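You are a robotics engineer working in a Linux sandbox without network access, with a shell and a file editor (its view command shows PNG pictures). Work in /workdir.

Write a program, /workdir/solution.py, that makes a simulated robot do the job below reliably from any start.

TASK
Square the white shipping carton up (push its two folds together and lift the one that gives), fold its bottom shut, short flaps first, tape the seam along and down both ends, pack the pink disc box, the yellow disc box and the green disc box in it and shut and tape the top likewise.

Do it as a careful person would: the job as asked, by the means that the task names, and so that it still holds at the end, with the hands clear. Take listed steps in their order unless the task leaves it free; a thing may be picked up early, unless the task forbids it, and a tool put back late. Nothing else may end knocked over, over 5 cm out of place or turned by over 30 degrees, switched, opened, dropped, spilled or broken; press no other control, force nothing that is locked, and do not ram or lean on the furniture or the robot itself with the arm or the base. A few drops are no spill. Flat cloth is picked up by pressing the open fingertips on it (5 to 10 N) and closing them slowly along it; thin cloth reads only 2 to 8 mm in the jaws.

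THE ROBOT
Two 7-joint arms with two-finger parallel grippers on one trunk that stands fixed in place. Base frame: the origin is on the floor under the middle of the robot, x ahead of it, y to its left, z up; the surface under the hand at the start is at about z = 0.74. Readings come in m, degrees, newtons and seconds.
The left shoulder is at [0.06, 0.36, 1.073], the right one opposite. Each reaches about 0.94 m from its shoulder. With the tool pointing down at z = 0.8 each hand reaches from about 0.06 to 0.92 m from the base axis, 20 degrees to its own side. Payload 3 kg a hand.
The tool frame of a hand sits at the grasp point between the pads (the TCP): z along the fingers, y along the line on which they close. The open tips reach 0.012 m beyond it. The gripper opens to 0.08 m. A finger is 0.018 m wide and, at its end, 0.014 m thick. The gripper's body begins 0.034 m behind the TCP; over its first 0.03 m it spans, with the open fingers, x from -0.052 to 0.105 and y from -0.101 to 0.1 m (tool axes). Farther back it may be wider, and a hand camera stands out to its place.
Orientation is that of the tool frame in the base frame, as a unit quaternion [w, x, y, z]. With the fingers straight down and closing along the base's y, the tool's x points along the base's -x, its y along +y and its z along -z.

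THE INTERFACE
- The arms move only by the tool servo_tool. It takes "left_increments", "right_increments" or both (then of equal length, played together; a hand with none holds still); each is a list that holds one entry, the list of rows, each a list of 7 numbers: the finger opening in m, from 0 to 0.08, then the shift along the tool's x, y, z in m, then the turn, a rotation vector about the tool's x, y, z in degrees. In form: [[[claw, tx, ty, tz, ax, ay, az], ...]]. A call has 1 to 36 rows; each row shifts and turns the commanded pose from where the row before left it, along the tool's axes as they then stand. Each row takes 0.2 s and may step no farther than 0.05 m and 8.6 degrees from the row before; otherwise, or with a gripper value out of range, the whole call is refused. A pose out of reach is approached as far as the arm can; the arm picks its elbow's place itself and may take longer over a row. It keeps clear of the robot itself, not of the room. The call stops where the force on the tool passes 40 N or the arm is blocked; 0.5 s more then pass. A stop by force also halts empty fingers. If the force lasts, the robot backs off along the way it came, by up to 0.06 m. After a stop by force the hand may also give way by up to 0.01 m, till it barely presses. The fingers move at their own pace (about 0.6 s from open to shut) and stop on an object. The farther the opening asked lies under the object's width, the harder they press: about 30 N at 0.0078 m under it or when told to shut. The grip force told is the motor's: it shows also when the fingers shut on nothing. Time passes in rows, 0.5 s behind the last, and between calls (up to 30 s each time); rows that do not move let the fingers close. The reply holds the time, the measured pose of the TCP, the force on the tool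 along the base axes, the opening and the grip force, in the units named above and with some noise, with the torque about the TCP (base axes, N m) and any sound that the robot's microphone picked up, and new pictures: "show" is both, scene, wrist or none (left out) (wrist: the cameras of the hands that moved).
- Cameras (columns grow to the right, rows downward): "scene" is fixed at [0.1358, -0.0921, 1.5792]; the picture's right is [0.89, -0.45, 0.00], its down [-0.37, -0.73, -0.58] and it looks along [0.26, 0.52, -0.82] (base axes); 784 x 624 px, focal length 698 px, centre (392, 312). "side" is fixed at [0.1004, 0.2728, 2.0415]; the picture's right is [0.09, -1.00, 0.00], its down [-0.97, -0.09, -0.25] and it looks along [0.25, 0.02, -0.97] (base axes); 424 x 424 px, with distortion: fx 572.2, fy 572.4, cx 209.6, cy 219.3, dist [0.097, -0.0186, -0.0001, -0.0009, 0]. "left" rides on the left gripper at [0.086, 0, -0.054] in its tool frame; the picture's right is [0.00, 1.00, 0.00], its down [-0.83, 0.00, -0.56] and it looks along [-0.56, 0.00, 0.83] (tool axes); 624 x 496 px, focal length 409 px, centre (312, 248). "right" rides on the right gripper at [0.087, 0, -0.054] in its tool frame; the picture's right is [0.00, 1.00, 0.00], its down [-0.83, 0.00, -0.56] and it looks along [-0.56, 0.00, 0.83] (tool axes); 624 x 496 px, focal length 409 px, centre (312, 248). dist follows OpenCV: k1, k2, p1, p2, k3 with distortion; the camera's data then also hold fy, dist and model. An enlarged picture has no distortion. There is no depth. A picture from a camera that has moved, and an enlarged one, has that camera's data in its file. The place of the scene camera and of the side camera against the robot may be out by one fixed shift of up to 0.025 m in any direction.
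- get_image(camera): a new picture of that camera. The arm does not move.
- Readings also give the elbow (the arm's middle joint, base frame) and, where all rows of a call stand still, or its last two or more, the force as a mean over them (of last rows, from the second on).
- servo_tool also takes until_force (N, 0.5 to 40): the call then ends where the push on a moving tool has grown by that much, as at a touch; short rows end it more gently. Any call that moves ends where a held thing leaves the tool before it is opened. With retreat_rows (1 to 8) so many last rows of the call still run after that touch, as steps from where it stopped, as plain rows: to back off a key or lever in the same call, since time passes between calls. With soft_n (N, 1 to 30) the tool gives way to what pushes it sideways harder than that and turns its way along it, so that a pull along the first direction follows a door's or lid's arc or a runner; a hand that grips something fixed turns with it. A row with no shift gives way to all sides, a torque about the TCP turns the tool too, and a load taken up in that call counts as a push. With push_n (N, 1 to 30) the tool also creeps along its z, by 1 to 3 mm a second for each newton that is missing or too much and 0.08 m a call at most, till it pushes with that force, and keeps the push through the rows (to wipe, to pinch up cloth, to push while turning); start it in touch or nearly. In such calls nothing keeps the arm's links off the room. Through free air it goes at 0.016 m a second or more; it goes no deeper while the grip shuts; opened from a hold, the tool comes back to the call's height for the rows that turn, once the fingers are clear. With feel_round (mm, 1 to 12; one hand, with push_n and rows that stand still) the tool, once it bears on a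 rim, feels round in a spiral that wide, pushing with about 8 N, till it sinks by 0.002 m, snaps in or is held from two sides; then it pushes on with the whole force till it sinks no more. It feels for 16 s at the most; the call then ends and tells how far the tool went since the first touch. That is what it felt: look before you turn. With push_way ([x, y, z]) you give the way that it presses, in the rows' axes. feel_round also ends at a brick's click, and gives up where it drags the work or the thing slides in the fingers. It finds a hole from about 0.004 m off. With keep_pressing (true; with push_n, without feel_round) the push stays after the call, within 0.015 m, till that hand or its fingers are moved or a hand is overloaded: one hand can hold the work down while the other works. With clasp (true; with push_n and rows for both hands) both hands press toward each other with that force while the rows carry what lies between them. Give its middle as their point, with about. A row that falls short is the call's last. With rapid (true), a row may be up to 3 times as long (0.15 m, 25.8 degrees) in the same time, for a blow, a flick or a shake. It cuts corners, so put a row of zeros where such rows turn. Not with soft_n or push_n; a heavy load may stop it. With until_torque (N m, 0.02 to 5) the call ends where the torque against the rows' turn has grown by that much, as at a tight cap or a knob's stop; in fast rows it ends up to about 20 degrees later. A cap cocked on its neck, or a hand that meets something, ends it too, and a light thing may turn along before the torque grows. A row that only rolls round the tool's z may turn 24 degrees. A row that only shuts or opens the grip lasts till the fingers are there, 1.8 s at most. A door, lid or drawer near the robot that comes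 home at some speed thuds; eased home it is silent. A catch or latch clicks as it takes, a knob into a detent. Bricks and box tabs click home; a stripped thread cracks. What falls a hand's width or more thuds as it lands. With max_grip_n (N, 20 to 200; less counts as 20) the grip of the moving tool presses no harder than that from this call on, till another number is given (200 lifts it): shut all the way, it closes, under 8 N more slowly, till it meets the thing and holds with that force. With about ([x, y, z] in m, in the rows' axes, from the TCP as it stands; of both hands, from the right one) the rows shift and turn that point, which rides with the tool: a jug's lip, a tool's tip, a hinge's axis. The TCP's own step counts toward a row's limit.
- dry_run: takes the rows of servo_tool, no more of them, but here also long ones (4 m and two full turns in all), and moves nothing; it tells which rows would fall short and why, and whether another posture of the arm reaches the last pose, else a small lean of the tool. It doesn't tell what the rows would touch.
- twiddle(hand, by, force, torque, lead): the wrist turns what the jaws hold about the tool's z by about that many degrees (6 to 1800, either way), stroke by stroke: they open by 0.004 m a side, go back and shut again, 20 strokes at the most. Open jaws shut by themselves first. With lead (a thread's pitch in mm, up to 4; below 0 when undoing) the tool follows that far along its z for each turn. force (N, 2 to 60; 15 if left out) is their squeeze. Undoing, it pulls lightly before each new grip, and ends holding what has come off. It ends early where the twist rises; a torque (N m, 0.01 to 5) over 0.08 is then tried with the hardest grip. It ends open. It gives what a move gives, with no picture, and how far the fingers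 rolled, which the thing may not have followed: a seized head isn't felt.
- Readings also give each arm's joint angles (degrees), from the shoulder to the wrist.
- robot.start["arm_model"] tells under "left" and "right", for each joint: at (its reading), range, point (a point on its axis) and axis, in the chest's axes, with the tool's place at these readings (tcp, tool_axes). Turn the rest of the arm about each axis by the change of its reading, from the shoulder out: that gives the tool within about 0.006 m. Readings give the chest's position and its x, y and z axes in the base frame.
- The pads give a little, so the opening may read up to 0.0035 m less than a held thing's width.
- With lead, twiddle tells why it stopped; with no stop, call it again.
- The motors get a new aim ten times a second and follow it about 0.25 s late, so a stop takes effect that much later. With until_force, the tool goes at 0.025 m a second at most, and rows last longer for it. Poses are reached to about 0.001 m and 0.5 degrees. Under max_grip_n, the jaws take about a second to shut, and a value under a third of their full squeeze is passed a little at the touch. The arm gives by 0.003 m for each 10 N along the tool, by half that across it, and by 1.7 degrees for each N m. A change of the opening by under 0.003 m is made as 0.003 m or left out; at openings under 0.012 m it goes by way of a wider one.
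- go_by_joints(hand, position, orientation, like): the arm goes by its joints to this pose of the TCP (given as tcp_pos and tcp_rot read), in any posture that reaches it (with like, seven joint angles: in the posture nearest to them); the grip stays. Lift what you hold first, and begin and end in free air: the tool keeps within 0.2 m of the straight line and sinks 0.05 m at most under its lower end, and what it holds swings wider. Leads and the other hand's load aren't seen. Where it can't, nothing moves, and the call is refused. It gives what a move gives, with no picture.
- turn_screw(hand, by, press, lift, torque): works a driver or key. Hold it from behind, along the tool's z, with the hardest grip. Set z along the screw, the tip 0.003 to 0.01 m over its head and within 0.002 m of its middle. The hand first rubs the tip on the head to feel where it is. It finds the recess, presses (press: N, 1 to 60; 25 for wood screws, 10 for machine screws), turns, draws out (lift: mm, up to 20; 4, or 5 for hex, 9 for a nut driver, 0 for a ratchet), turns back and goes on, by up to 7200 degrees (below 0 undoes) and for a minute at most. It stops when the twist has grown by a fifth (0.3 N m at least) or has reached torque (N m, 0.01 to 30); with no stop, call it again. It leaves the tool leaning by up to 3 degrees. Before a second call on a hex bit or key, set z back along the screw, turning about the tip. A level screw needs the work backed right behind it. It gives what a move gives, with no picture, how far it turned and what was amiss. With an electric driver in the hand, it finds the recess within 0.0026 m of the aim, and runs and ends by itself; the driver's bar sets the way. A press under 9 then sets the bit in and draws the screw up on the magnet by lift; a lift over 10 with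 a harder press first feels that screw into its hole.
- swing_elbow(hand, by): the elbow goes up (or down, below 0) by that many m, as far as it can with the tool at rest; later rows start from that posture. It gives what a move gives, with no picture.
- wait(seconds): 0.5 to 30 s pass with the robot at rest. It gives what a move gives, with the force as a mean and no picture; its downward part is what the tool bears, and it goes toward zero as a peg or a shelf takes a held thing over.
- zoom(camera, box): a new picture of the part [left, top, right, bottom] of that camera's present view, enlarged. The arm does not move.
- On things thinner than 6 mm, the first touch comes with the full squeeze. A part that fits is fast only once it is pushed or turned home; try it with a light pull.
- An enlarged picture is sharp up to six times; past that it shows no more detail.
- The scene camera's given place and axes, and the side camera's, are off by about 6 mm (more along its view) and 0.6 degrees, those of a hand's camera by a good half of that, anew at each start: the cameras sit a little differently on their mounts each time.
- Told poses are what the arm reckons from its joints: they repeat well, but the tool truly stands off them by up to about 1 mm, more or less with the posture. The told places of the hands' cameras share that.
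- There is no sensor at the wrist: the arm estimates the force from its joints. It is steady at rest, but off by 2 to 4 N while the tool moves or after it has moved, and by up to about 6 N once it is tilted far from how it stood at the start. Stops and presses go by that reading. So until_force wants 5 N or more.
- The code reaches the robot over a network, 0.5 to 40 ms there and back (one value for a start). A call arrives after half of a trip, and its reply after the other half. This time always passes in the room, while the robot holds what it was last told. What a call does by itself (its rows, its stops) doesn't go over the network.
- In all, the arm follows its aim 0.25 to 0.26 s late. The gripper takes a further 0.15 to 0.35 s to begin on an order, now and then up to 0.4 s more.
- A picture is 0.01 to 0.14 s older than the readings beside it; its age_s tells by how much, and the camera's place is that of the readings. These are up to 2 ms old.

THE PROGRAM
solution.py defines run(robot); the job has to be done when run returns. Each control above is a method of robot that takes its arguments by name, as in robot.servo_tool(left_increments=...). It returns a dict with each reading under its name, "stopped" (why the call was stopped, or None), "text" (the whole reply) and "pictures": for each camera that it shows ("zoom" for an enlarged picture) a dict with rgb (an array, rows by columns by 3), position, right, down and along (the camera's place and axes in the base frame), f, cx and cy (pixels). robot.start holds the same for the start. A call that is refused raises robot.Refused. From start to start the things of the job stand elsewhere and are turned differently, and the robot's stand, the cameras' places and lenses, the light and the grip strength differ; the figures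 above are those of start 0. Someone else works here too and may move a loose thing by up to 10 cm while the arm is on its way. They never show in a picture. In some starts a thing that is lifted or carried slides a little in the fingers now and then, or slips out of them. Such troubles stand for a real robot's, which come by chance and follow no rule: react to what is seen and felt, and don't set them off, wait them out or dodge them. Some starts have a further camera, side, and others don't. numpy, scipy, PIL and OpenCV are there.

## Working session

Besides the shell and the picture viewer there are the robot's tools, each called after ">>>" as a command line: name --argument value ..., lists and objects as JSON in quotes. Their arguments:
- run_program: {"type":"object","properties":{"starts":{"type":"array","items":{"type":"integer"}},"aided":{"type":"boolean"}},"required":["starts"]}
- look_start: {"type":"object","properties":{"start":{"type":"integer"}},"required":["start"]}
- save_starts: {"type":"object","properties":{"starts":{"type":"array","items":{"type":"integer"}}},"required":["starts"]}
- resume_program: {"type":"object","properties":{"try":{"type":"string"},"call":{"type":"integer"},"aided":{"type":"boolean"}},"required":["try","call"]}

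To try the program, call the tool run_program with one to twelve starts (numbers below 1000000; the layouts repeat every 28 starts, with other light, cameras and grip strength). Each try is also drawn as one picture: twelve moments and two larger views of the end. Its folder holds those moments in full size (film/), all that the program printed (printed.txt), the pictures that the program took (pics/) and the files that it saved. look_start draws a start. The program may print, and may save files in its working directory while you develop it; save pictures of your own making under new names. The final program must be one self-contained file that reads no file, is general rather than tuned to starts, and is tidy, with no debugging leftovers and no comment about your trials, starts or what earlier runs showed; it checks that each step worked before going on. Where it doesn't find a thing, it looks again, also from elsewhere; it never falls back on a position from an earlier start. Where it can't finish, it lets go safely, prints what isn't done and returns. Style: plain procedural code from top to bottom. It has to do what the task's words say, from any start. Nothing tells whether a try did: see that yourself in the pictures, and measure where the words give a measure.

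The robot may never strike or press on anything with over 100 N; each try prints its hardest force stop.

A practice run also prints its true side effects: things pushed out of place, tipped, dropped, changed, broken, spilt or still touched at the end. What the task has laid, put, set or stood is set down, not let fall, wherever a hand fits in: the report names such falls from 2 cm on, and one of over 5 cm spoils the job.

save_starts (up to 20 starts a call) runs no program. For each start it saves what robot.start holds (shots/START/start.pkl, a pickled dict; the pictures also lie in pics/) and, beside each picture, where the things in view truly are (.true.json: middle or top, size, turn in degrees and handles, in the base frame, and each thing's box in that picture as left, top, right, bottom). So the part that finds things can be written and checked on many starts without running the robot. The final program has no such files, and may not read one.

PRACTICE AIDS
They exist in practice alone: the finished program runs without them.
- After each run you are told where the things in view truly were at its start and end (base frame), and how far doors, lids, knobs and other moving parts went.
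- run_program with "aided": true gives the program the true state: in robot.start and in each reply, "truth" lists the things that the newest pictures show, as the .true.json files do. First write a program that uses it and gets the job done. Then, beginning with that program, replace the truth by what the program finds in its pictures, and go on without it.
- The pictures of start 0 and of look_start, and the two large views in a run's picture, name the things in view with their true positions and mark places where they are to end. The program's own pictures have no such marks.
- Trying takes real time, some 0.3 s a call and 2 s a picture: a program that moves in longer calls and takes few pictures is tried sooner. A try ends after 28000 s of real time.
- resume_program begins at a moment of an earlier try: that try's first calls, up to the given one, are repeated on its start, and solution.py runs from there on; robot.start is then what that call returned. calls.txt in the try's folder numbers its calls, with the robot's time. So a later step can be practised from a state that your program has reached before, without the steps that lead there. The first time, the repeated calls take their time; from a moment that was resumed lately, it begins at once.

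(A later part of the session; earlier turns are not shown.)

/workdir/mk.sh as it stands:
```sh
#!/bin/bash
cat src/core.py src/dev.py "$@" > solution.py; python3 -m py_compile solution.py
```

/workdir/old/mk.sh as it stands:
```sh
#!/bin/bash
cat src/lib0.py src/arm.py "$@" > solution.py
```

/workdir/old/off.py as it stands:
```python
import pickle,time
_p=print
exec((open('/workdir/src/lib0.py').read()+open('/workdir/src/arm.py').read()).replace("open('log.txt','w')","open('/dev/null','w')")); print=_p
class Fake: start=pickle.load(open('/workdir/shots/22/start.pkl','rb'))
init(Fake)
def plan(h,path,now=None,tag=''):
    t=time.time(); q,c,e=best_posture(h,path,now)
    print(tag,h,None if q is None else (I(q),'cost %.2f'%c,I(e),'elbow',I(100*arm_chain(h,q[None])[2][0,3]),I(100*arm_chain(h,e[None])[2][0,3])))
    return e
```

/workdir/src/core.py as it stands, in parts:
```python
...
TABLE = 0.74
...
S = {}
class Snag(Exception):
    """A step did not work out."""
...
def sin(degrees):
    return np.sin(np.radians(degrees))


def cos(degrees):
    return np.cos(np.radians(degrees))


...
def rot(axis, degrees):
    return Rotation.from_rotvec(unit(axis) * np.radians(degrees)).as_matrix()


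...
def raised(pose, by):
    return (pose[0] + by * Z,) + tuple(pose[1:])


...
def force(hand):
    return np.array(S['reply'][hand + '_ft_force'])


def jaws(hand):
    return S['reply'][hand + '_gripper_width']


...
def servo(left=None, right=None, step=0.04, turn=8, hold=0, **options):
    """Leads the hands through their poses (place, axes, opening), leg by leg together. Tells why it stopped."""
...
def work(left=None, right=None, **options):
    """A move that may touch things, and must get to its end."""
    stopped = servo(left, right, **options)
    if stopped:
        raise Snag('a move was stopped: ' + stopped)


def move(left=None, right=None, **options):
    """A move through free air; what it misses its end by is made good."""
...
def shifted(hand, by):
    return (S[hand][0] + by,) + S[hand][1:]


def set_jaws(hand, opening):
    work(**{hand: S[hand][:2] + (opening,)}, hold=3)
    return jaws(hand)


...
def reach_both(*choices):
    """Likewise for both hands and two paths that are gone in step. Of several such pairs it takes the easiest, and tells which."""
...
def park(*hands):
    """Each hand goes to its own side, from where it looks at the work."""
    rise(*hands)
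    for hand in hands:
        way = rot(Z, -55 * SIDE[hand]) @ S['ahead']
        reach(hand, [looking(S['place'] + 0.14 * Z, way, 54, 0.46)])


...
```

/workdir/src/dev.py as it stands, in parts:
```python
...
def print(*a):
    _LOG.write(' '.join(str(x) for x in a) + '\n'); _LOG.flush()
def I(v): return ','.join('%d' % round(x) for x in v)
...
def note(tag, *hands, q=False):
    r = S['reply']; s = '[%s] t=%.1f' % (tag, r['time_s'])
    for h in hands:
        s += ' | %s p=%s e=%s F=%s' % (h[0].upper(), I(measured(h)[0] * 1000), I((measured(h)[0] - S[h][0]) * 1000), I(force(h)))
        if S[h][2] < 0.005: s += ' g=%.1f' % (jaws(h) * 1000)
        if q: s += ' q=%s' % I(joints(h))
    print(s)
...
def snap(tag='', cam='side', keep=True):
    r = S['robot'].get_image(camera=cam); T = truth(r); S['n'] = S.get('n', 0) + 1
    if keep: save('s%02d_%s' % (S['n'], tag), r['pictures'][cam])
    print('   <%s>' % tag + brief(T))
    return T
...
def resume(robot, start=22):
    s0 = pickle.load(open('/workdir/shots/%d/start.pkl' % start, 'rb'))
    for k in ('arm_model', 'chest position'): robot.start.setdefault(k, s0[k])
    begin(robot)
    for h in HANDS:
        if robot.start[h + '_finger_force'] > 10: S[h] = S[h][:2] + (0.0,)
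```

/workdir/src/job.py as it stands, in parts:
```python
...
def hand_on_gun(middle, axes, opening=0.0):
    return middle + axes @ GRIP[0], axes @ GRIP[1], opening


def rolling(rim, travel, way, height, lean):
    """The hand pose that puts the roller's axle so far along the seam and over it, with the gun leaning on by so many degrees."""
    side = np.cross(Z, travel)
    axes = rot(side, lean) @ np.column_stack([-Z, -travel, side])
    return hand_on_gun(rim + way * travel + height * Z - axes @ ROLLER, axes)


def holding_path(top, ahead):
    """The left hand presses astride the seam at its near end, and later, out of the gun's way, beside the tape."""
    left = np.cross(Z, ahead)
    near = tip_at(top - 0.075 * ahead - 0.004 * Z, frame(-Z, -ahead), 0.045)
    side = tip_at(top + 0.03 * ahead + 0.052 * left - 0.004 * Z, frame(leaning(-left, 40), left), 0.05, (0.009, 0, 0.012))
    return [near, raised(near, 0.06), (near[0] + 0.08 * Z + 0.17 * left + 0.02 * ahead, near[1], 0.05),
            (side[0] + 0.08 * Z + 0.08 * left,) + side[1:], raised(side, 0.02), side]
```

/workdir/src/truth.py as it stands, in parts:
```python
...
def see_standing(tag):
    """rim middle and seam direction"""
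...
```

```bash
cd /workdir; cat off.py; cat geo.py; cat lay.py; cat mont.py; cat ortho.py; ls runs | tail -10; ls runs/039_start22; ls shots/22
```

```text
"""Kinematic stand-in: python3 off.py [start] runs solution.py without physics."""
import pickle,time,sys,numpy as np
from scipy.spatial.transform import Rotation
_p=print
class Refused(Exception): pass
class Fake:
    Refused=Refused
    def __init__(s,g,start):
        s.g=g; s.start=pickle.load(open('/workdir/shots/%d/start.pkl'%start,'rb')); s.t=0; s.n=0; s.offline=True
        s.q={h:np.array(s.start[h+'_joint angles'],float) for h in g['HANDS']}; s.w={h:0.08 for h in s.q}; s.cmd={}; s.watch=None
    def pose(s,h):
        p,R=s.g['arm_chain'](h,s.q[h][None])[:2]; return p[0],Rotation.from_matrix(R[0]).as_matrix()
    def reply(s,text=''):
        s.n+=1; r=dict(stopped=None,text=text,time_s=s.t,pictures={})
        for h in s.q:
            p,R=s.pose(h); x,y,z,w=Rotation.from_matrix(R).as_quat()
            r.update({h+'_tcp_pos':p.tolist(),h+'_tcp_rot':[w,x,y,z],h+'_ft_force':[0,0,0],h+'_torque':[0,0,0],h+'_gripper_width':s.w[h],h+'_joint angles':s.q[h].tolist(),h+'_finger_force':0})
        return r
    def servo_tool(s,left_increments=None,right_increments=None,**k):
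        inc={h:v[0] for h,v in (('left',left_increments),('right',right_increments)) if v}
        for i in range(len(next(iter(inc.values())))):
            for h in inc:
                r=inc[h][i]; assert np.linalg.norm(r[1:4])<=0.05 and np.linalg.norm(r[4:])<=8.6 and 0<=r[0]<=0.08,r
                p,R=s.cmd.get(h) or s.g['S'].get('cmd0',{}).get(h) or (np.array(s.start[h+'_tcp_pos']),Rotation.from_quat(np.roll(s.start[h+'_tcp_rot'],-1)).as_matrix())
                p=p+R@r[1:4]; R=R@Rotation.from_rotvec(r[4:],degrees=True).as_matrix(); s.cmd[h]=(p,R); s.w[h]=r[0]
                s.q[h]=s.g['arm_solve'](h,s.q[h][None],p,R,4)[0][0]
            s.t+=0.2
            if s.watch: s.watch(s)
        s.t+=0.5
        return s.reply()
    def go_by_joints(s,hand,position,orientation,like):
        s.q[hand]=np.array(like); s.cmd[hand]=s.pose(hand); s.t+=4; return s.reply()
    def wait(s,seconds): s.t+=seconds; return s.reply()
    def get_image(s,camera):
        r=s.reply(); r['pictures']={camera:s.start['pictures'][camera]}; return r
    def zoom(s,camera,box):
        r=s.reply(); r['pictures']={'zoom':s.start['pictures'][camera]}; return r
def load(start=22,file='/workdir/solution.py',quiet=False):
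    g={}; exec(compile(open(file).read().replace("open('log.txt', 'w')","open('/dev/null','w')"),file,'exec'),g)
    g['print']=(lambda *a:None) if quiet else _p; g['save']=lambda *a:None; g['snap']=lambda *a,**k:{}; g['note']=lambda *a,**k:None; g['zoomP']=lambda *a:None
    g['S']['offline']=1
    return g,Fake(g,start)
if __name__=='__main__':
    g,f=load(int(sys.argv[1]) if len(sys.argv)>1 else 22); t=time.time(); g['run'](f); print('ok: %d calls, %.0f s, cpu %.1f'%(f.n,f.t,time.time()-t))
import numpy as np, itertools
from off import load
g,_=load(quiet=True); globals().update({k:v for k,v in g.items() if k not in ('print',)})
def box(x,y,z,R=np.eye(3),t=np.zeros(3),name=''):
    lo,hi=np.array([x,y,z]).T; return (t+R@((lo+hi)/2),R,(hi-lo)/2,name)
def hand(pose,fingers=True):
    p,R,o=pose
    b=[((-.021,.021),(-.102,.102),(-.064,-.034),'body'),((-.03,.03),(-.1,.1),(-.1,-.064),'body2'),((-.052,-.02),(-.022,.022),(-.08,-.045),'block'),
       ((.075,.111),(-.019,.019),(-.085,-.05),'cam'),((.03,.09),(-.008,.008),(-.115,-.075),'stalk'),((-.045,.045),(-.045,.045),(-.29,-.1),'link')]
    if fingers: b+=[((-.009,.009),(o/2,o/2+.014),(-.034,.012),'f1'),((-.009,.009),(-o/2-.014,-o/2),(-.034,.012),'f2')]
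    return [box(x,y,z,R,p,n) for x,y,z,n in b]
U=np.array([v for v in itertools.product(np.linspace(-1,1,11),repeat=3) if sum(abs(np.array(v))==1)>=2])
def pts(b): return b[0]+(U*b[2])@b[1].T
def sd(P,b):
    q=np.abs((P-b[0])@b[1])-b[2]; return np.linalg.norm(np.maximum(q,0),axis=1)+np.minimum(q.max(1),0)
def sat(a,b):
    ax=np.vstack([a[1].T,b[1].T,np.cross(a[1].T[:,None],b[1].T[None]).reshape(-1,3)]); n=np.linalg.norm(ax,axis=1); ax=ax[n>1e-6]/n[n>1e-6,None]
    return (np.abs(ax@(a[0]-b[0]))-np.abs(ax@a[1])@a[2]-np.abs(ax@b[1])@b[2]).max()
def gap(A,B): return min((round(sat(a,b)*1000,1),a[3],b[3]) for a in A for b in B)
def flap(rim,inward,half,width,angle,drop=0,name='flap'):
    d=sin(angle)*inward+cos(angle)*Z; side=np.cross(Z,inward); R=np.column_stack([d,side,np.cross(d,side)])
    return box((0,.07),(-width,width),(-.0015,.0015),R,rim-half*inward-drop*Z,name)
def walls(rim,ahead,h=0.1):
    R=np.column_stack([ahead,np.cross(Z,ahead),Z])
    return [box((-.103,.103),(s*.0715-.0015,s*.0715+.0015),(-h,0),R,rim,'long') for s in (1,-1)]+[box((s*.1015-.0015,s*.1015+.0015),(-.073,.073),(-h,-.0035),R,rim,'short') for s in (1,-1)]
from off import Fake
NB='sh up el el f3 f2 b13 b6 b0 wr t245 t2 t15 hb hb hb cam tip'.split()
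def fresh(start=22):
    f=Fake(g,start); begin(f); S['plans']=0; return f
def why(hand,track,other=None):
    low,high=np.array(S['arms'][hand]['range']).T; low[3]=25
    for k,q in enumerate(track):
        a=arm_balls(hand,q[None])[0]; m=np.minimum(q-low,high-q); w=S['wall'][1]-a@S['wall'][0]-BALL_RADII
        s='  %s %-30s lim q%d %2d wall %s %d low %d'%(hand[0],I(q),m.argmin()+1,m.min(),NB[w.argmin()],w.min()*1000,((a[:,2]-BALL_RADII)[:13].min()-TABLE)*1000)
        if other is not None:
            b=other[min(k,len(other)-1)]; G=np.linalg.norm(a[:,None]-b[None],axis=2)-BALL_RADII[:,None]-BALL_RADII; G[13:,13:]=1
            i,j=np.unravel_index(G.argmin(),G.shape); s+=' gap %s-%s %d'%(NB[i],NB[j],G.min()*1000)
        print(s)
def best_pair(left,right,show=True):
    found=[]
    for way in plan('left',left,other_arm('left')+[0,-5,0])[:5]:
        found+=[(way[0]+s[0],way,s) for s in plan('right',right,arm_balls('left',way[1]))[:1]]
    if not found: return 99
    c,l,r=min(found,key=lambda e:e[0])
    if show: print('ranks %.1f %.1f'%(l[0],r[0])); why('left',l[1]); why('right',r[1],arm_balls('left',l[1]))
    return c
import json,glob,pickle,numpy as np,cv2
from ortho import ortho
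def things(s):
    T={}; boxes=[]
    for f in glob.glob('shots/%d/pics/*.true.json'%s):
        for t in json.load(open(f))['things']:
            if t['name']=='disc box':
                if not any(np.allclose(t['centre'],b['centre']) for b in boxes): boxes.append(t)
            else: T[t['name']]=t
    if 'white shipping carton' not in T:
        for n,off in (('back wall',0.14),('left wall',-0.03),('right wall',0.17)):
            t=T.get('white shipping carton '+n)
            if t:
                w=-np.array(t['axis']); u=np.array([w[1],-w[0],0]); T['white shipping carton']=dict(centre=list(np.array(t['centre'])-off*u),yaw=float(np.degrees(np.arctan2(u[1],u[0])))); break
    return T,boxes
if __name__=='__main__':
  ims=[]
  for s in range(28):
    st=pickle.load(open('shots/%d/start.pkl'%s,'rb')); res=0.004
    a=ortho(st['pictures']['scene'],[0,0,0.74],[0,-1,0],[1,0,0],(-0.7,0.75),(0.15,1.1),res,0)
    b=ortho(st['pictures']['side'],[0,0,0.74],[0,-1,0],[1,0,0],(-0.7,0.75),(0.15,1.1),res,0)
    im=np.where(a.sum(2,keepdims=True)>0,a,b).copy()
    P=lambda p:(int((0.7-p[1])/res),int((1.1-p[0])/res))
    T,boxes=things(s)
    def rect(c,yaw,x0,x1,y0,y1,col):
        u=np.array([np.cos(np.radians(yaw)),np.sin(np.radians(yaw))]); w=np.array([-u[1],u[0]])
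        cv2.polylines(im,[np.array([P(np.array(c[:2])+u*x+w*y) for x,y in((x0,y0),(x1,y0),(x1,y1),(x0,y1))])],True,col,1)
    c=T['white shipping carton']; rect(c['centre'],c['yaw'],-.1,.24,-.12,.12,(255,0,0))
    for b in boxes: rect(b['centre'],b['yaw'],-.038,.038,-.016,.016,(255,0,255))
    if 'red tape gun' in T: g=T['red tape gun']; rect(g['centre'],g['yaw'],-.153,.153,-.063,.063,(0,0,255))
    if 'leaflet' in T: g=T['leaflet']; rect(g['centre'],g['yaw'],-g['size'][0]/2,g['size'][0]/2,-g['size'][1]/2,g['size'][1]/2,(0,255,0))
    cv2.line(im,P((0.5,0.7)),P((0.5,-0.75)),(0,255,255),1); cv2.line(im,P((0.15,0)),P((1.1,0)),(0,255,255),1)
    cv2.putText(im,str(s),(2,16),0,0.6,(0,255,255),2); ims.append(im)
  ims+= [np.zeros_like(im)]*2
  cv2.imwrite('v/a.png',np.vstack([np.hstack(ims[i:i+5]) for i in range(0,30,5)]))
import sys, cv2, numpy as np
def mont(paths, out, cols=4, w=480, labels=None):
    ims=[]
    for i,p in enumerate(paths):
        im=cv2.imread(p) if isinstance(p,str) else p
        if im is None: im=np.zeros((100,100,3),np.uint8)
        h=int(im.shape[0]*w/im.shape[1])
        im=cv2.resize(im,(w,h),interpolation=cv2.INTER_AREA)
        lab=labels[i] if labels else (p.split('/')[-1] if isinstance(p,str) else str(i))
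        cv2.putText(im,lab,(4,16),cv2.FONT_HERSHEY_SIMPLEX,0.5,(0,255,255),1,cv2.LINE_AA)
        ims.append(im)
    H=max(i.shape[0] for i in ims)
    ims=[np.pad(i,((0,H-i.shape[0]),(0,0),(0,0))) for i in ims]
    while len(ims)%cols: ims.append(np.zeros_like(ims[0]))
    cv2.imwrite(out,np.vstack([np.hstack(ims[r:r+cols]) for r in range(0,len(ims),cols)]))
if __name__=='__main__':
    mont(sys.argv[4:],sys.argv[1],int(sys.argv[2]),int(sys.argv[3]))
import pickle, numpy as np, cv2
def ortho(pic, origin, ax, ay, xr, yr, res=0.0005, grid=0.02):
    """resample pic on the plane origin + a*ax + b*ay; a to the right, b up"""
    a=np.arange(xr[0],xr[1],res); b=np.arange(yr[1],yr[0],-res)
    P=np.array(origin)+a[None,:,None]*np.array(ax)+b[:,None,None]*np.array(ay)-pic['position']
    d=P@pic['along']; u=pic['cx']+pic['f']*(P@pic['right'])/d; v=pic['cy']+pic['f']*(P@pic['down'])/d
    im=cv2.remap(np.ascontiguousarray(pic['rgb'][:,:,::-1]),(u-.5).astype(np.float32),(v-.5).astype(np.float32),cv2.INTER_LINEAR)
    if grid:
        ov=im.copy()
        for g in np.arange(np.ceil(xr[0]/grid)*grid,xr[1],grid):
            x=int(round((g-xr[0])/res)); cv2.line(ov,(x,0),(x,im.shape[0]),(0,255,0),1)
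        for g in np.arange(np.ceil(yr[0]/grid)*grid,yr[1],grid):
            y=int(round((yr[1]-g)/res)); cv2.line(ov,(0,y),(im.shape[1],y),(0,255,0),1)
        im=cv2.addWeighted(im,0.75,ov,0.25,0)
        for g in np.arange(np.ceil(xr[0]/grid)*grid,xr[1],grid):
            cv2.putText(im,'%d'%round(g*1000),(int(round((g-xr[0])/res))+1,10),0,0.35,(0,255,255),1)
        for g in np.arange(np.ceil(yr[0]/grid)*grid,yr[1],grid):
            cv2.putText(im,'%d'%round(g*1000),(0,int(round((yr[1]-g)/res))-1),0,0.35,(0,255,255),1)
    return im
def L(p): return pickle.load(open(p,'rb'))
030_start22
031_start22
032_start0
033_start22
034_start22
035_start22
036_start22
037_start22
038_start22
039_start22
calls.txt
film
film.png
log.txt
pics
printed.txt
s01_cut.pkl
s01_cut.png
s02_res.pkl
s02_res.png
s03_res.pkl
s03_res.png
solution.py
pics
start.pkl
```

View /workdir/v/layouts.png

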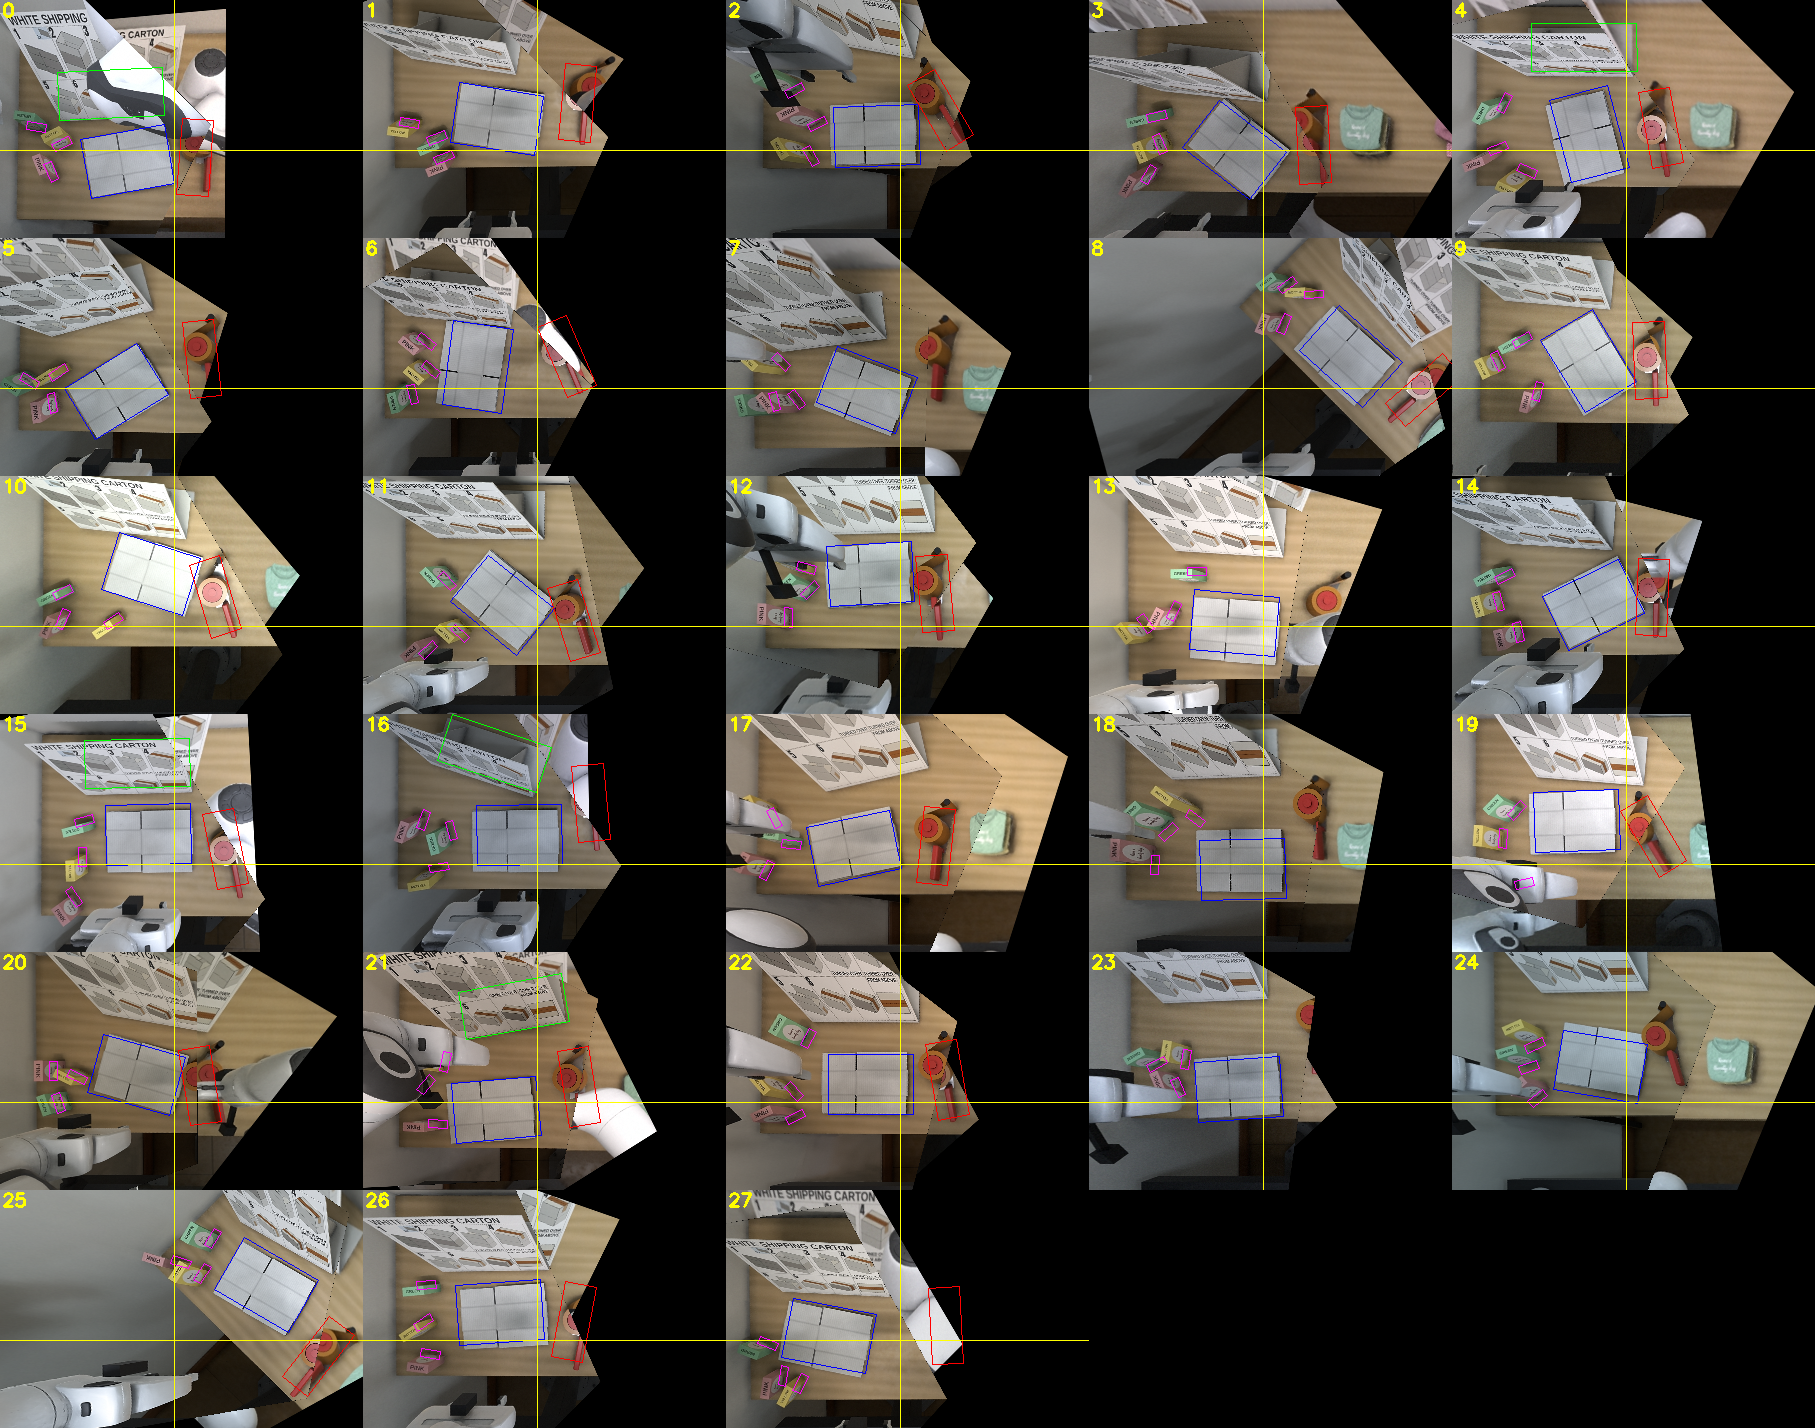

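```bash
cd /workdir; ls v old pics | head -60; cat runs/039_start22/printed.txt | head -50; cat runs/039_start22/log.txt; tail -5 runs/039_start22/calls.txt
```

```text
old:
mk.sh
off.py
src1

pics:

v:
a.png
b.png
layouts.png
0.1000 0.0085 36 F 2,-2,4 g 22.1 ['rip'] L -1,-1,11
0.1080 0.0080 40 F 0,-2,-5 g 21.8 [] L -1,-2,11
0.1160 0.0060 45 F 0,-2,-5 g 21.8 [] L -1,-1,11
0.1240 0.0030 50 F 1,-2,-5 g 21.8 [] L -1,-2,11
0.1240 -0.0080 56 F 0,-2,-5 g 21.8 [] L 0,-2,11
0.1180 -0.0080 56 F 0,-2,-6 g 21.8 [] L 0,-2,11
0.1150 -0.0080 56 F -3,-2,-5 g 21.8 [] L 0,-2,10
0.1130 -0.0080 56 F -4,-2,-5 g 21.8 ['rip'] L 2,-2,10
0.1110 -0.0080 56 F -4,-2,-5 g 22.1 [] L 3,-2,10
0.1110 -0.0180 56 F -4,-2,-5 g 22.1 ['rip'] L 3,-2,10
0.1110 -0.0280 56 F -2,-2,-5 g 22.1 [] L 2,-2,10
0.1110 -0.0380 56 F -3,-1,-4 g 22.1 ['rip'] L 2,-2,10
0.1110 -0.0480 56 F -3,-1,-5 g 22.1 [] L 2,-2,10
0.1110 -0.0580 56 F -4,-2,-6 g 22.1 [] L 3,-2,10
[near] t=346.9 | R p=321,103,977 e=0,3,-1 F=-4,-2,-6 g=22.1 q=2,3,49,150,142,59,-40
0.1120 -0.0580 50 F -2,-2,-6 g 22.1 [] L 2,-2,10
0.1120 -0.0580 44 F -2,-2,-6 g 22.1 [] L 2,-2,10
0.1120 -0.0580 40 F -3,-4,-6 g 22.1 ['snap'] L 3,-2,10
0.1400 -0.0500 40 F 0,-2,-5 g 22.1 [] L 2,-2,10
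   <cut> fbf=90 lbf=90 bbf=90 rbf=90 rw=90 | C 555,192,860 yaw -176 tilt 90
   <res> rbf=90 fbf=90 bbf=90 rw=90 lbf=90 ftf=2 | C 554,192,860 yaw -175 tilt 90
   <res> fbf=90 lbf=90 bbf=90 rbf=90 rw=90 ftf=2 | C 554,192,860 yaw -175 tilt 90
152 366.4 s servo_tool
153 369.3 s servo_tool
154 370.2 s servo_tool
155 371.0 s servo_tool
156 371.0 s get_image
```

```bash
cd /workdir; ls runs/022*; ls runs/022*/pics | head -30; ls runs/00[1-4]*
```

```text
film
film.png
log.txt
pics
printed.txt
solution.py
000_left.json
000_left.png
000_right.json
000_right.png
000_scene.json
000_scene.png
000_side.json
000_side.png
runs/003_start0:
calls.txt
carton_side.pkl
carton_side.png
film
film.png
gun_side.pkl
gun_side.png
gun_side2.pkl
gun_side2.png
gun_top.pkl
gun_top.png
gun_top2.pkl
gun_top2.png
gun_top3.pkl
gun_top3.png
leaflet.pkl
leaflet.png
leaflet2.pkl
leaflet2.png
pics
printed.txt
solution.py

runs/004_start0:
calls.txt
film
film.png
gun_all.pkl
gun_all.png
held.pkl
held.png
nose0.pkl
nose0.png
nose1.pkl
nose1.png
nose2.pkl
nose2.png
nose3.pkl
nose3.png
nose_top.pkl
nose_top.png
pics
printed.txt
solution.py
```

```bash
cd /workdir; python3 mont.py v/a.png 2 800 runs/003_start0/leaflet.png runs/003_start0/leaflet2.png
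```

```text
(no output)
```

View /workdir/v/a.png

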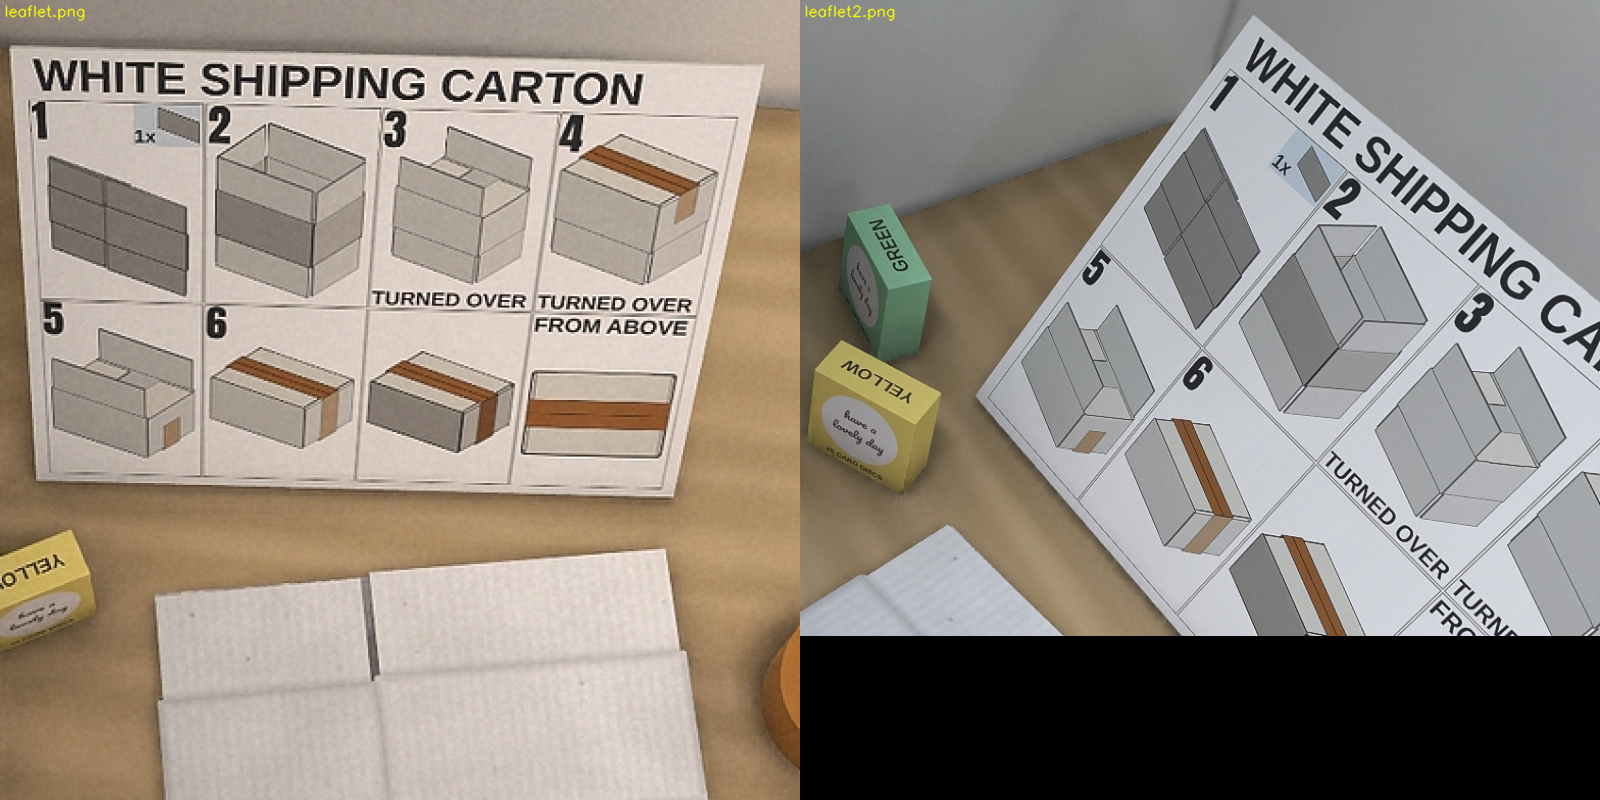

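```bash
cd /workdir; for r in 037 038; do sed -n '/^def run/,$p' runs/${r}_start22/solution.py; cat runs/${r}_start22/log.txt | cut -c1-160; done; cat runs/036_start22/log.txt | cut -c1-200
```

```text
def run(robot):
    resume(robot); S['plans']=2; S['watch']=('C',)
    rim,ahead=see_standing('long'); top=rim+0.0015*Z
    gun=np.array([0.589,-0.186,0.769]),rot(Z,10); t=-ahead
    p=looking(gun[0],heading(10),89,0.36); reach('right',[p]); move(right=p); snap('gun','right')
    h=holding_path(top,ahead)
    grasp=hand_on_gun(*gun,0.07); k=-8
    way=[rolling(top,t,*k) for k in ((-0.13,-0.05,k),(-0.1,0.01,k),(0.0,0.01,-18),(0.0,0.01,-18),(0.0,0.01,-18),(0.0,0.01,-18),(0.0,0.01,-18),(0.0,0.01,-18),(0.1,0.01,48),(0.115,-0.05,48),(0.115,-0.05,20))]
    lifted=raised(hand_on_gun(*gun),0.27); beside=rolling(top+0.15*np.cross(ahead,Z),t,-0.13,0.03,k)
    reach_both((h[:1]*5+h+h[-1:]*3,[grasp,lifted,beside]+way))
    move(left=raised(h[0],0.06)); work(left=h[0],step=0.005,hold=3); note('held','left',q=True)
    move(right=raised(grasp,0.05)); snap('pre','right'); move(right=grasp,step=0.01); print(set_jaws('right',0))
    work(right=raised(S['right'],0.02),step=0.005); work(right=lifted,step=0.012); 
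    move(right=beside,turn=4,step=0.02); note('upright','left','right',q=True); snap('up','right'); snap('up','scene')
    move(right=[rolling(top,t,-0.13,0.03,k),rolling(top,t,-0.125,-0.045,k)],step=0.01,hold=3); note('wall','left','right',q=True); snap('wall','side')
    for a in np.arange(0.119,0.104,-0.0015):
        work(right=rolling(top,t,-a,-0.045,k),hold=4); note('press %.4f'%a,'left','right')
        if S['heard']: break
    snap('wall','side')
   <long> fbf=52 bbf=52 rbf=87 rw=90 lbf=87 | C 554,191,860 yaw -176 tilt 90
   <gun> bbf=52 fbf=52 lbf=87 rbf=87 rw=90 | C 554,191,860 yaw -176 tilt 90
   reach right rank 1.1 s -1,-12,18,132,3,48,4 -> -14,5,58,136,116,51,14 
[held] t=233.8 | L p=485,114,923 e=1,0,4 F=-3,-1,12 q=-16,5,45,138,-6,38,39
   <pre> rbf=90 rw=90 bbf=90 fbf=90 lbf=90 btf=2 | C 554,191,860 yaw -176 tilt 90
0.0221
[upright] t=252.3 | L p=486,114,923 e=1,0,4 F=-2,-2,10 q=-16,5,45,138,-6,38,39 | R p=757,-19,1111 e=1,-1,0 F=0,-2,-6 g=21.8 q=-5,42,26,75,67,70,77
   <up> rbf=90 rw=90 bbf=90 fbf=90 lbf=90 btf=2 | C 554,191,860 yaw -176 tilt 90
   <up> rbf=90 rw=90 bbf=90 fbf=90 lbf=90 btf=2 | C 554,191,860 yaw -176 tilt 90
[wall] t=258.1 | L p=486,114,923 e=1,0,4 F=-2,-2,12 q=-16,5,45,138,-6,38,39 | R p=742,130,1036 e=1,-1,0 F=0,-2,-6 g=21.8 q=9,55,28,64,66,57,78
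   <wall> rbf=90 rw=90 bbf=90 fbf=90 lbf=90 | C 554,191,860 yaw -176 tilt 90
[press 0.1190] t=259.6 | L p=486,114,923 e=1,0,4 F=-2,-2,12 | R p=736,130,1036 e=1,0,0 F=0,-2,-7 g=21.8
[press 0.1175] t=261.2 | L p=486,114,923 e=1,0,4 F=-2,-2,12 | R p=734,130,1036 e=1,-1,0 F=0,-1,-6 g=21.8
[press 0.1160] t=262.7 | L p=486,114,923 e=1,0,4 F=-2,-2,12 | R p=733,130,1037 e=2,0,0 F=0,-2,-6 g=21.8
[press 0.1145] t=264.2 | L p=486,114,923 e=1,0,4 F=-2,-2,12 | R p=731,130,1037 e=1,0,1 F=0,-2,-6 g=21.8
[press 0.1130] t=265.7 | L p=486,114,923 e=1,0,4 F=-2,-1,12 | R p=731,129,1037 e=2,-1,0 F=1,-2,-6 g=21.8
[press 0.1115] t=267.2 | L p=486,114,923 e=1,0,4 F=-2,-2,12 | R p=729,129,1037 e=2,0,1 F=2,-1,-6 g=21.8
     !! t=268.7 heard: rip
[press 0.1100] t=268.7 | L p=486,114,923 e=1,0,4 F=-2,-1,12 | R p=728,129,1036 e=3,-1,0 F=4,-1,-6 g=21.8
   <wall> rbf=90 rw=90 bbf=90 fbf=90 lbf=90 | C 554,191,860 yaw -176 tilt 90
def run(robot):
    resume(robot); S['plans']=2; S['watch']=('C',); S['quiet']=1
    ahead=heading(4.2); top=np.array([0.5595,0.1195,0.9115]); t=-ahead
    h=holding_path(top,ahead); S['left']=h[0]
    S['right']=rolling(top,t,-0.11,-0.045,-8)
    def seg(a,z,k,**o):
        S['heard']=[]; work(right=rolling(top,t,a,z,k),step=0.004,turn=3,hold=3,**o)
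        print('%.4f %.4f %d'%(a,z,k),'F',I(force('right')),'g %.1f'%(jaws('right')*1000),S['heard'],'L',I(force('left')))
    for z in (-0.055,-0.065,-0.045,-0.03,-0.015,-0.003): seg(-0.1095,z,-8)
    for b in (30,60,90): seg(-0.1-0.0095*cos(b),-0.003+0.0125*sin(b),-8)
    for a in (-0.085,-0.07,-0.05,-0.03,-0.015,0): seg(a,0.0095,-8-(a+0.1)*100)
    snap('half','side')
    work(left=h[1:5],step=0.02); work(left=h[5],step=0.004,hold=3); note('hold2','left',q=True); snap('hold2','side')
    for a in (0.02,0.04,0.06,0.08,0.098): seg(a,0.0095-a*0.02,-18+a*660)
    for b in (30,60,90): seg(0.098+0.0125*sin(b),-0.003+0.0105*cos(b),48)
    for z in (-0.015,-0.03,-0.045,-0.055): seg(0.1105,z,48)
    note('near','right',q=True)
    for k in (42,36,30,24,18):
        seg(0.1105,-0.055,k)
        if 'snap' in S['heard']: break
    seg(0.14,-0.05,k); snap('cut','scene')
    work(right=[rolling(top,t,0.15,0.06,k),rolling(top-0.2*Y,t,0.15,0.06,k)],step=0.02)
    work(left=raised(h[5],0.05),step=0.01)
    for way,sl in ((rot(Z,-25)@ahead,50),(rot(Z,-115)@ahead,55)):
        p=looking(top-0.03*Z,way,sl,0.33); reach('left',[p]); move(left=p); snap('res','left')
-0.1095 -0.0550 -8 F 3,-1,-5 g 21.8 [] L -2,-1,12
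-0.1095 -0.0650 -8 F 4,0,-4 g 21.8 [] L -2,-2,12
-0.1095 -0.0450 -8 F 4,-2,-4 g 21.8 [] L -2,-1,12
-0.1095 -0.0300 -8 F 4,-4,-5 g 21.8 [] L -3,-1,12
-0.1095 -0.0150 -8 F 5,-2,-7 g 21.8 [] L -3,-1,12
-0.1095 -0.0030 -8 F 5,-2,-7 g 21.8 ['rip'] L -3,-1,12
-0.1082 0.0032 -8 F 4,-1,-4 g 21.8 ['rip'] L -3,-2,12
-0.1048 0.0078 -8 F 3,-1,-4 g 21.8 [] L -2,-2,12
-0.1000 0.0095 -8 F 4,-2,-2 g 21.8 [] L -2,-2,12
-0.0850 0.0095 -9 F 3,-2,1 g 21.8 [] L -2,-2,11
-0.0700 0.0095 -11 F 2,-2,1 g 21.8 ['rip'] L -2,-1,11
-0.0500 0.0095 -13 F 2,-3,2 g 21.8 ['rip'] L -2,-2,11
-0.0300 0.0095 -15 F 1,-2,2 g 21.8 ['rip'] L -2,-2,11
-0.0150 0.0095 -16 F 1,-2,1 g 21.8 ['rip'] L -2,-1,11
0.0000 0.0095 -18 F 1,-2,-1 g 21.8 ['rip'] L -2,-2,11
   <half> rbf=90 rw=90 bbf=90 fbf=90 lbf=90 | C 554,191,860 yaw -176 tilt 90
[hold2] t=303.8 | L p=585,175,926 e=0,1,3 F=-1,-2,11 q=-4,13,16,129,58,42,-120
   <hold2> fbf=90 lbf=90 bbf=90 rbf=90 rw=90 | C 554,191,860 yaw -176 tilt 90
0.0200 0.0091 -4 F 1,-1,2 g 21.8 ['rip'] L -1,-2,11
0.0400 0.0087 8 F 2,-2,6 g 21.8 ['rip'] L -1,-2,11
0.0600 0.0083 21 F 2,-2,6 g 21.8 ['rip'] L -1,-2,11
0.0800 0.0079 34 F 3,-2,4 g 22.1 ['rip'] L -1,-1,11
0.0980 0.0075 46 F 2,-2,2 g 22.1 ['rip'] L -1,-2,11
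0.1043 0.0061 48 F 2,-1,2 g 22.1 [] L -1,-2,11
0.1088 0.0023 48 F 0,-1,4 g 22.4 [] L 0,-2,10
0.1105 -0.0030 48 F 0,-1,6 g 23.0 [] L 0,-1,10
0.1105 -0.0150 48 F 0,-2,7 g 24.9 [] L 0,-2,10
0.1105 -0.0300 48 F 0,-2,8 g 26.9 ['rip'] L 0,-2,10
0.1105 -0.0450 48 F 0,-3,10 g 28.8 ['rip'] L 0,-2,10
0.1105 -0.0550 48 F -2,-3,12 g 30.2 [] L 0,-1,10
[near] t=337.0 | R p=342,104,1004 e=1,3,5 F=-2,-3,12 g=30.2 q=3,0,47,148,138,57,-32
0.1105 -0.0550 42 F -1,-4,12 g 31.1 ['rip'] L 0,-1,10
0.1105 -0.0550 36 F -2,-3,16 g 32.2 [] L 0,-1,10
0.1105 -0.0550 30 F -2,-2,20 g 33.6 ['rip'] L 1,-1,10
0.1105 -0.0550 24 F -7,-5,27 g 35.3 ['rip'] L 2,1,9
     !! t=346.7 stopped in row 4 (right hand): the force on the tool passed its limit at 44 N (the readings are from after the stop); the commande
   reach right rank 1.8 J -44,-38,87,114,32,61,-34 -> -66,-53,114,117,46,27,-40 
[shorts] t=130.4 | L p=602,129,913 e=1,-1,2 F=3,0,4 g=0.0 | R p=499,112,915 e=-1,1,3 F=-2,0,6 g=0.0
   <shorts> rbf=111 lbf=103 rw=93 | C 554,193,860 yaw -176 tilt 90
   reach right rank 0.6 J 8,-13,29,112,7,77,-20 -> 8,-13,29,112,7,77,-20 
   reach left rank 0.9 s 11,-3,11,118,1,65,-64 -> 8,10,6,133,69,45,-127 
[keep] t=172.7 | L p=559,157,917 e=0,-2,1 F=0,-1,5
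   <keep> rbf=93 lbf=93 rw=91 | C 555,192,860 yaw -176 tilt 90
[A] t=178.5 | L p=559,156,917 e=0,-3,1 F=0,-3,3 | R p=564,88,929 e=0,-1,2 F=2,0,5
   <A> bbf=85 rbf=93 lbf=92 rw=91 ftf=5 btf=4 | C 554,198,860 yaw -176 tilt 90
[B] t=188.4 | L p=560,151,926 e=1,-2,2 F=3,-1,6 | R p=563,88,926 e=-1,-1,3 F=-1,-2,6
   <B> bbf=90 fbf=90 lbf=90 rbf=90 rw=91 btf=4 ftf=2 | C 554,197,860 yaw -176 tilt 90
```

```bash
cd /workdir; cat >> src/job.py <<'EOF'


FAR_WALL, NEAR_WALL, DOWN = -0.1095, 0.1115, -0.06


def seam_lean(way):
    """The gun leans back a little while the left hand is ahead of it, and then on, to get down the near end."""
    return np.interp(way, (-0.1, 0, 0.1), (-8, -18, 36))


def roll_through(top, travel, *keys):
    S['heard'] = []
    work(right=[rolling(top, travel, *key) for key in keys], step=0.004, turn=3, hold=3)
    if not 0.018 < jaws('right') < 0.026:
        raise Snag('the tape gun does not sit in the hand')
    print('   %s' % I(np.array(keys[-1]) * [1e3, 1e3, 1]), 'F', I(force('right')), 'g %.1f' % (jaws('right') * 1000), S['heard'])


def bear_on_wall(top, travel, way, height, lean):
    """Brings the roller in toward an end wall till it bears on it. Gives how far along the seam it then is."""
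    inward = -np.sign(way)
    roll_through(top, travel, (way, height, lean))
    free = force('right')
    for _ in range(16):
        way += 0.0015 * inward
        roll_through(top, travel, (way, height, lean))
        if (free - force('right')) @ travel * inward > 3.2:
            return way
    raise Snag('the roller does not meet the wall')


def run_tape(top, ahead, holding):
    """Up the far end, along the seam and down the near end, where tipping the gun back cuts the tape."""
    travel = -ahead
    move(right=[rolling(top, travel, -0.13, 0.03, -8), rolling(top, travel, -0.126, DOWN, -8)], step=0.01)
    free = force('right')[2]
    top = top + (bear_on_wall(top, travel, -0.122, DOWN, -8) - FAR_WALL) * travel
    roll_through(top, travel, (FAR_WALL, -0.003, -8))
    roll_through(top, travel, *[(-0.1 + (FAR_WALL + 0.1) * cos(b), 0.0125 * sin(b) - 0.003, -8) for b in (30, 60, 90)])
    height = 0.0095
    for way in (-0.085, -0.06, -0.03, 0, 0.03, 0.06, 0.1):
        roll_through(top, travel, (way, height, seam_lean(way)))
        height += np.clip(0.0002 * (force('right')[2] - free - 8), -0.001, 0.002)
        if way == 0:
            work(left=holding[1:5], step=0.02)
            work(left=holding[5], step=0.004, hold=2)
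    roll_through(top, travel, (0.108, height - 0.001, 40), (0.116, 0.006, 45), (0.124, 0.003, 50))
    way = bear_on_wall(top, travel, 0.124, -0.008, 56)
    roll_through(top, travel, (way - 0.001, -0.012, 56), (way - 0.001, DOWN, 56))
    for lean in range(48, 19, -4):
        roll_through(top, travel, (way, DOWN, lean))
        if 'snap' in S['heard']:
            break
    else:
        raise Snag('the tape is not cut')
    work(right=[rolling(top, travel, 0.14, DOWN + 0.008, lean), rolling(top, travel, 0.15, 0.06, lean)], step=0.012)


def tape_seam(top, ahead, gun, home):
    travel, right = -ahead, np.cross(ahead, Z)
    holding = holding_path(top, ahead)
    grasp = hand_on_gun(*gun, 0.07)
    lifted = raised(hand_on_gun(*gun), 0.27)
    beside = rolling(top + 0.15 * right, travel, -0.13, 0.03, -8)
    way = [rolling(top, travel, *key) for key in [(-0.13, -0.05, -8), (-0.1, 0.01, -8)] + [(0, 0.01, -18)] * 6
           + [(0.1, 0.01, 36), (0.12, -0.01, 56), (0.115, DOWN, 56), (0.115, DOWN, 30)]]
    reach_both((holding[:1] * 5 + holding + holding[-1:] * 4, [grasp, lifted, beside] + way))
    move(left=raised(holding[0], 0.06))
    work(left=holding[0], step=0.005, hold=2)
    move(right=raised(grasp, 0.05))
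    move(right=grasp, step=0.01)
    if not 0.019 < set_jaws('right', 0.0) < 0.025:
        raise Snag('the tape gun is not in the hand')
    work(right=raised(S['right'], 0.02), step=0.005)
    work(right=lifted, step=0.012)
    move(right=beside, step=0.02, turn=4)
    run_tape(top, ahead, holding)
    work(left=raised(holding[-1], 0.06), step=0.01)
    work(right=rolling(top + 0.2 * right, travel, 0.1, 0.06, 30), step=0.02, turn=4)
    down = hand_on_gun(*home)
    move(right=raised(down, 0.25), step=0.02, turn=4)
    note('over', 'right', q=True)
    move(right=raised(down, 0.015), step=0.012)
    servo(right=raised(down, -0.004), step=0.003, until_force=6)
    note('down', 'right')
    set_jaws('right', 0.07)
    work(right=shifted('right', 0.06 * Z), step=0.01)
    park('right', 'left')
EOF
cat > src/x1.py <<'EOF'
def run(robot):
    resume(robot); S['plans']=2; S['watch']=('C','red tape gun'); S['quiet']=1
    S['place']=np.array([0.56,0.12,TABLE])
    rim,ahead=see_standing('long'); top=rim+0.0015*Z
    gun=np.array([0.589,-0.186,0.769]),rot(Z,10)
    tape_seam(top,ahead,gun,gun)
    see_standing('taped')
    snap('end','left'); snap('end','right'); snap('end','scene')
EOF
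./mk.sh src/job.py src/truth.py src/x1.py; sed -n 70,76p runs/036_start22/calls.txt
```

```text
70 212.5 s servo_tool
71 213.8 s servo_tool
72 216.1 s servo_tool
73 218.0 s servo_tool
74 218.1 s get_image
75 218.1 s get_image
76 218.1 s get_image
```

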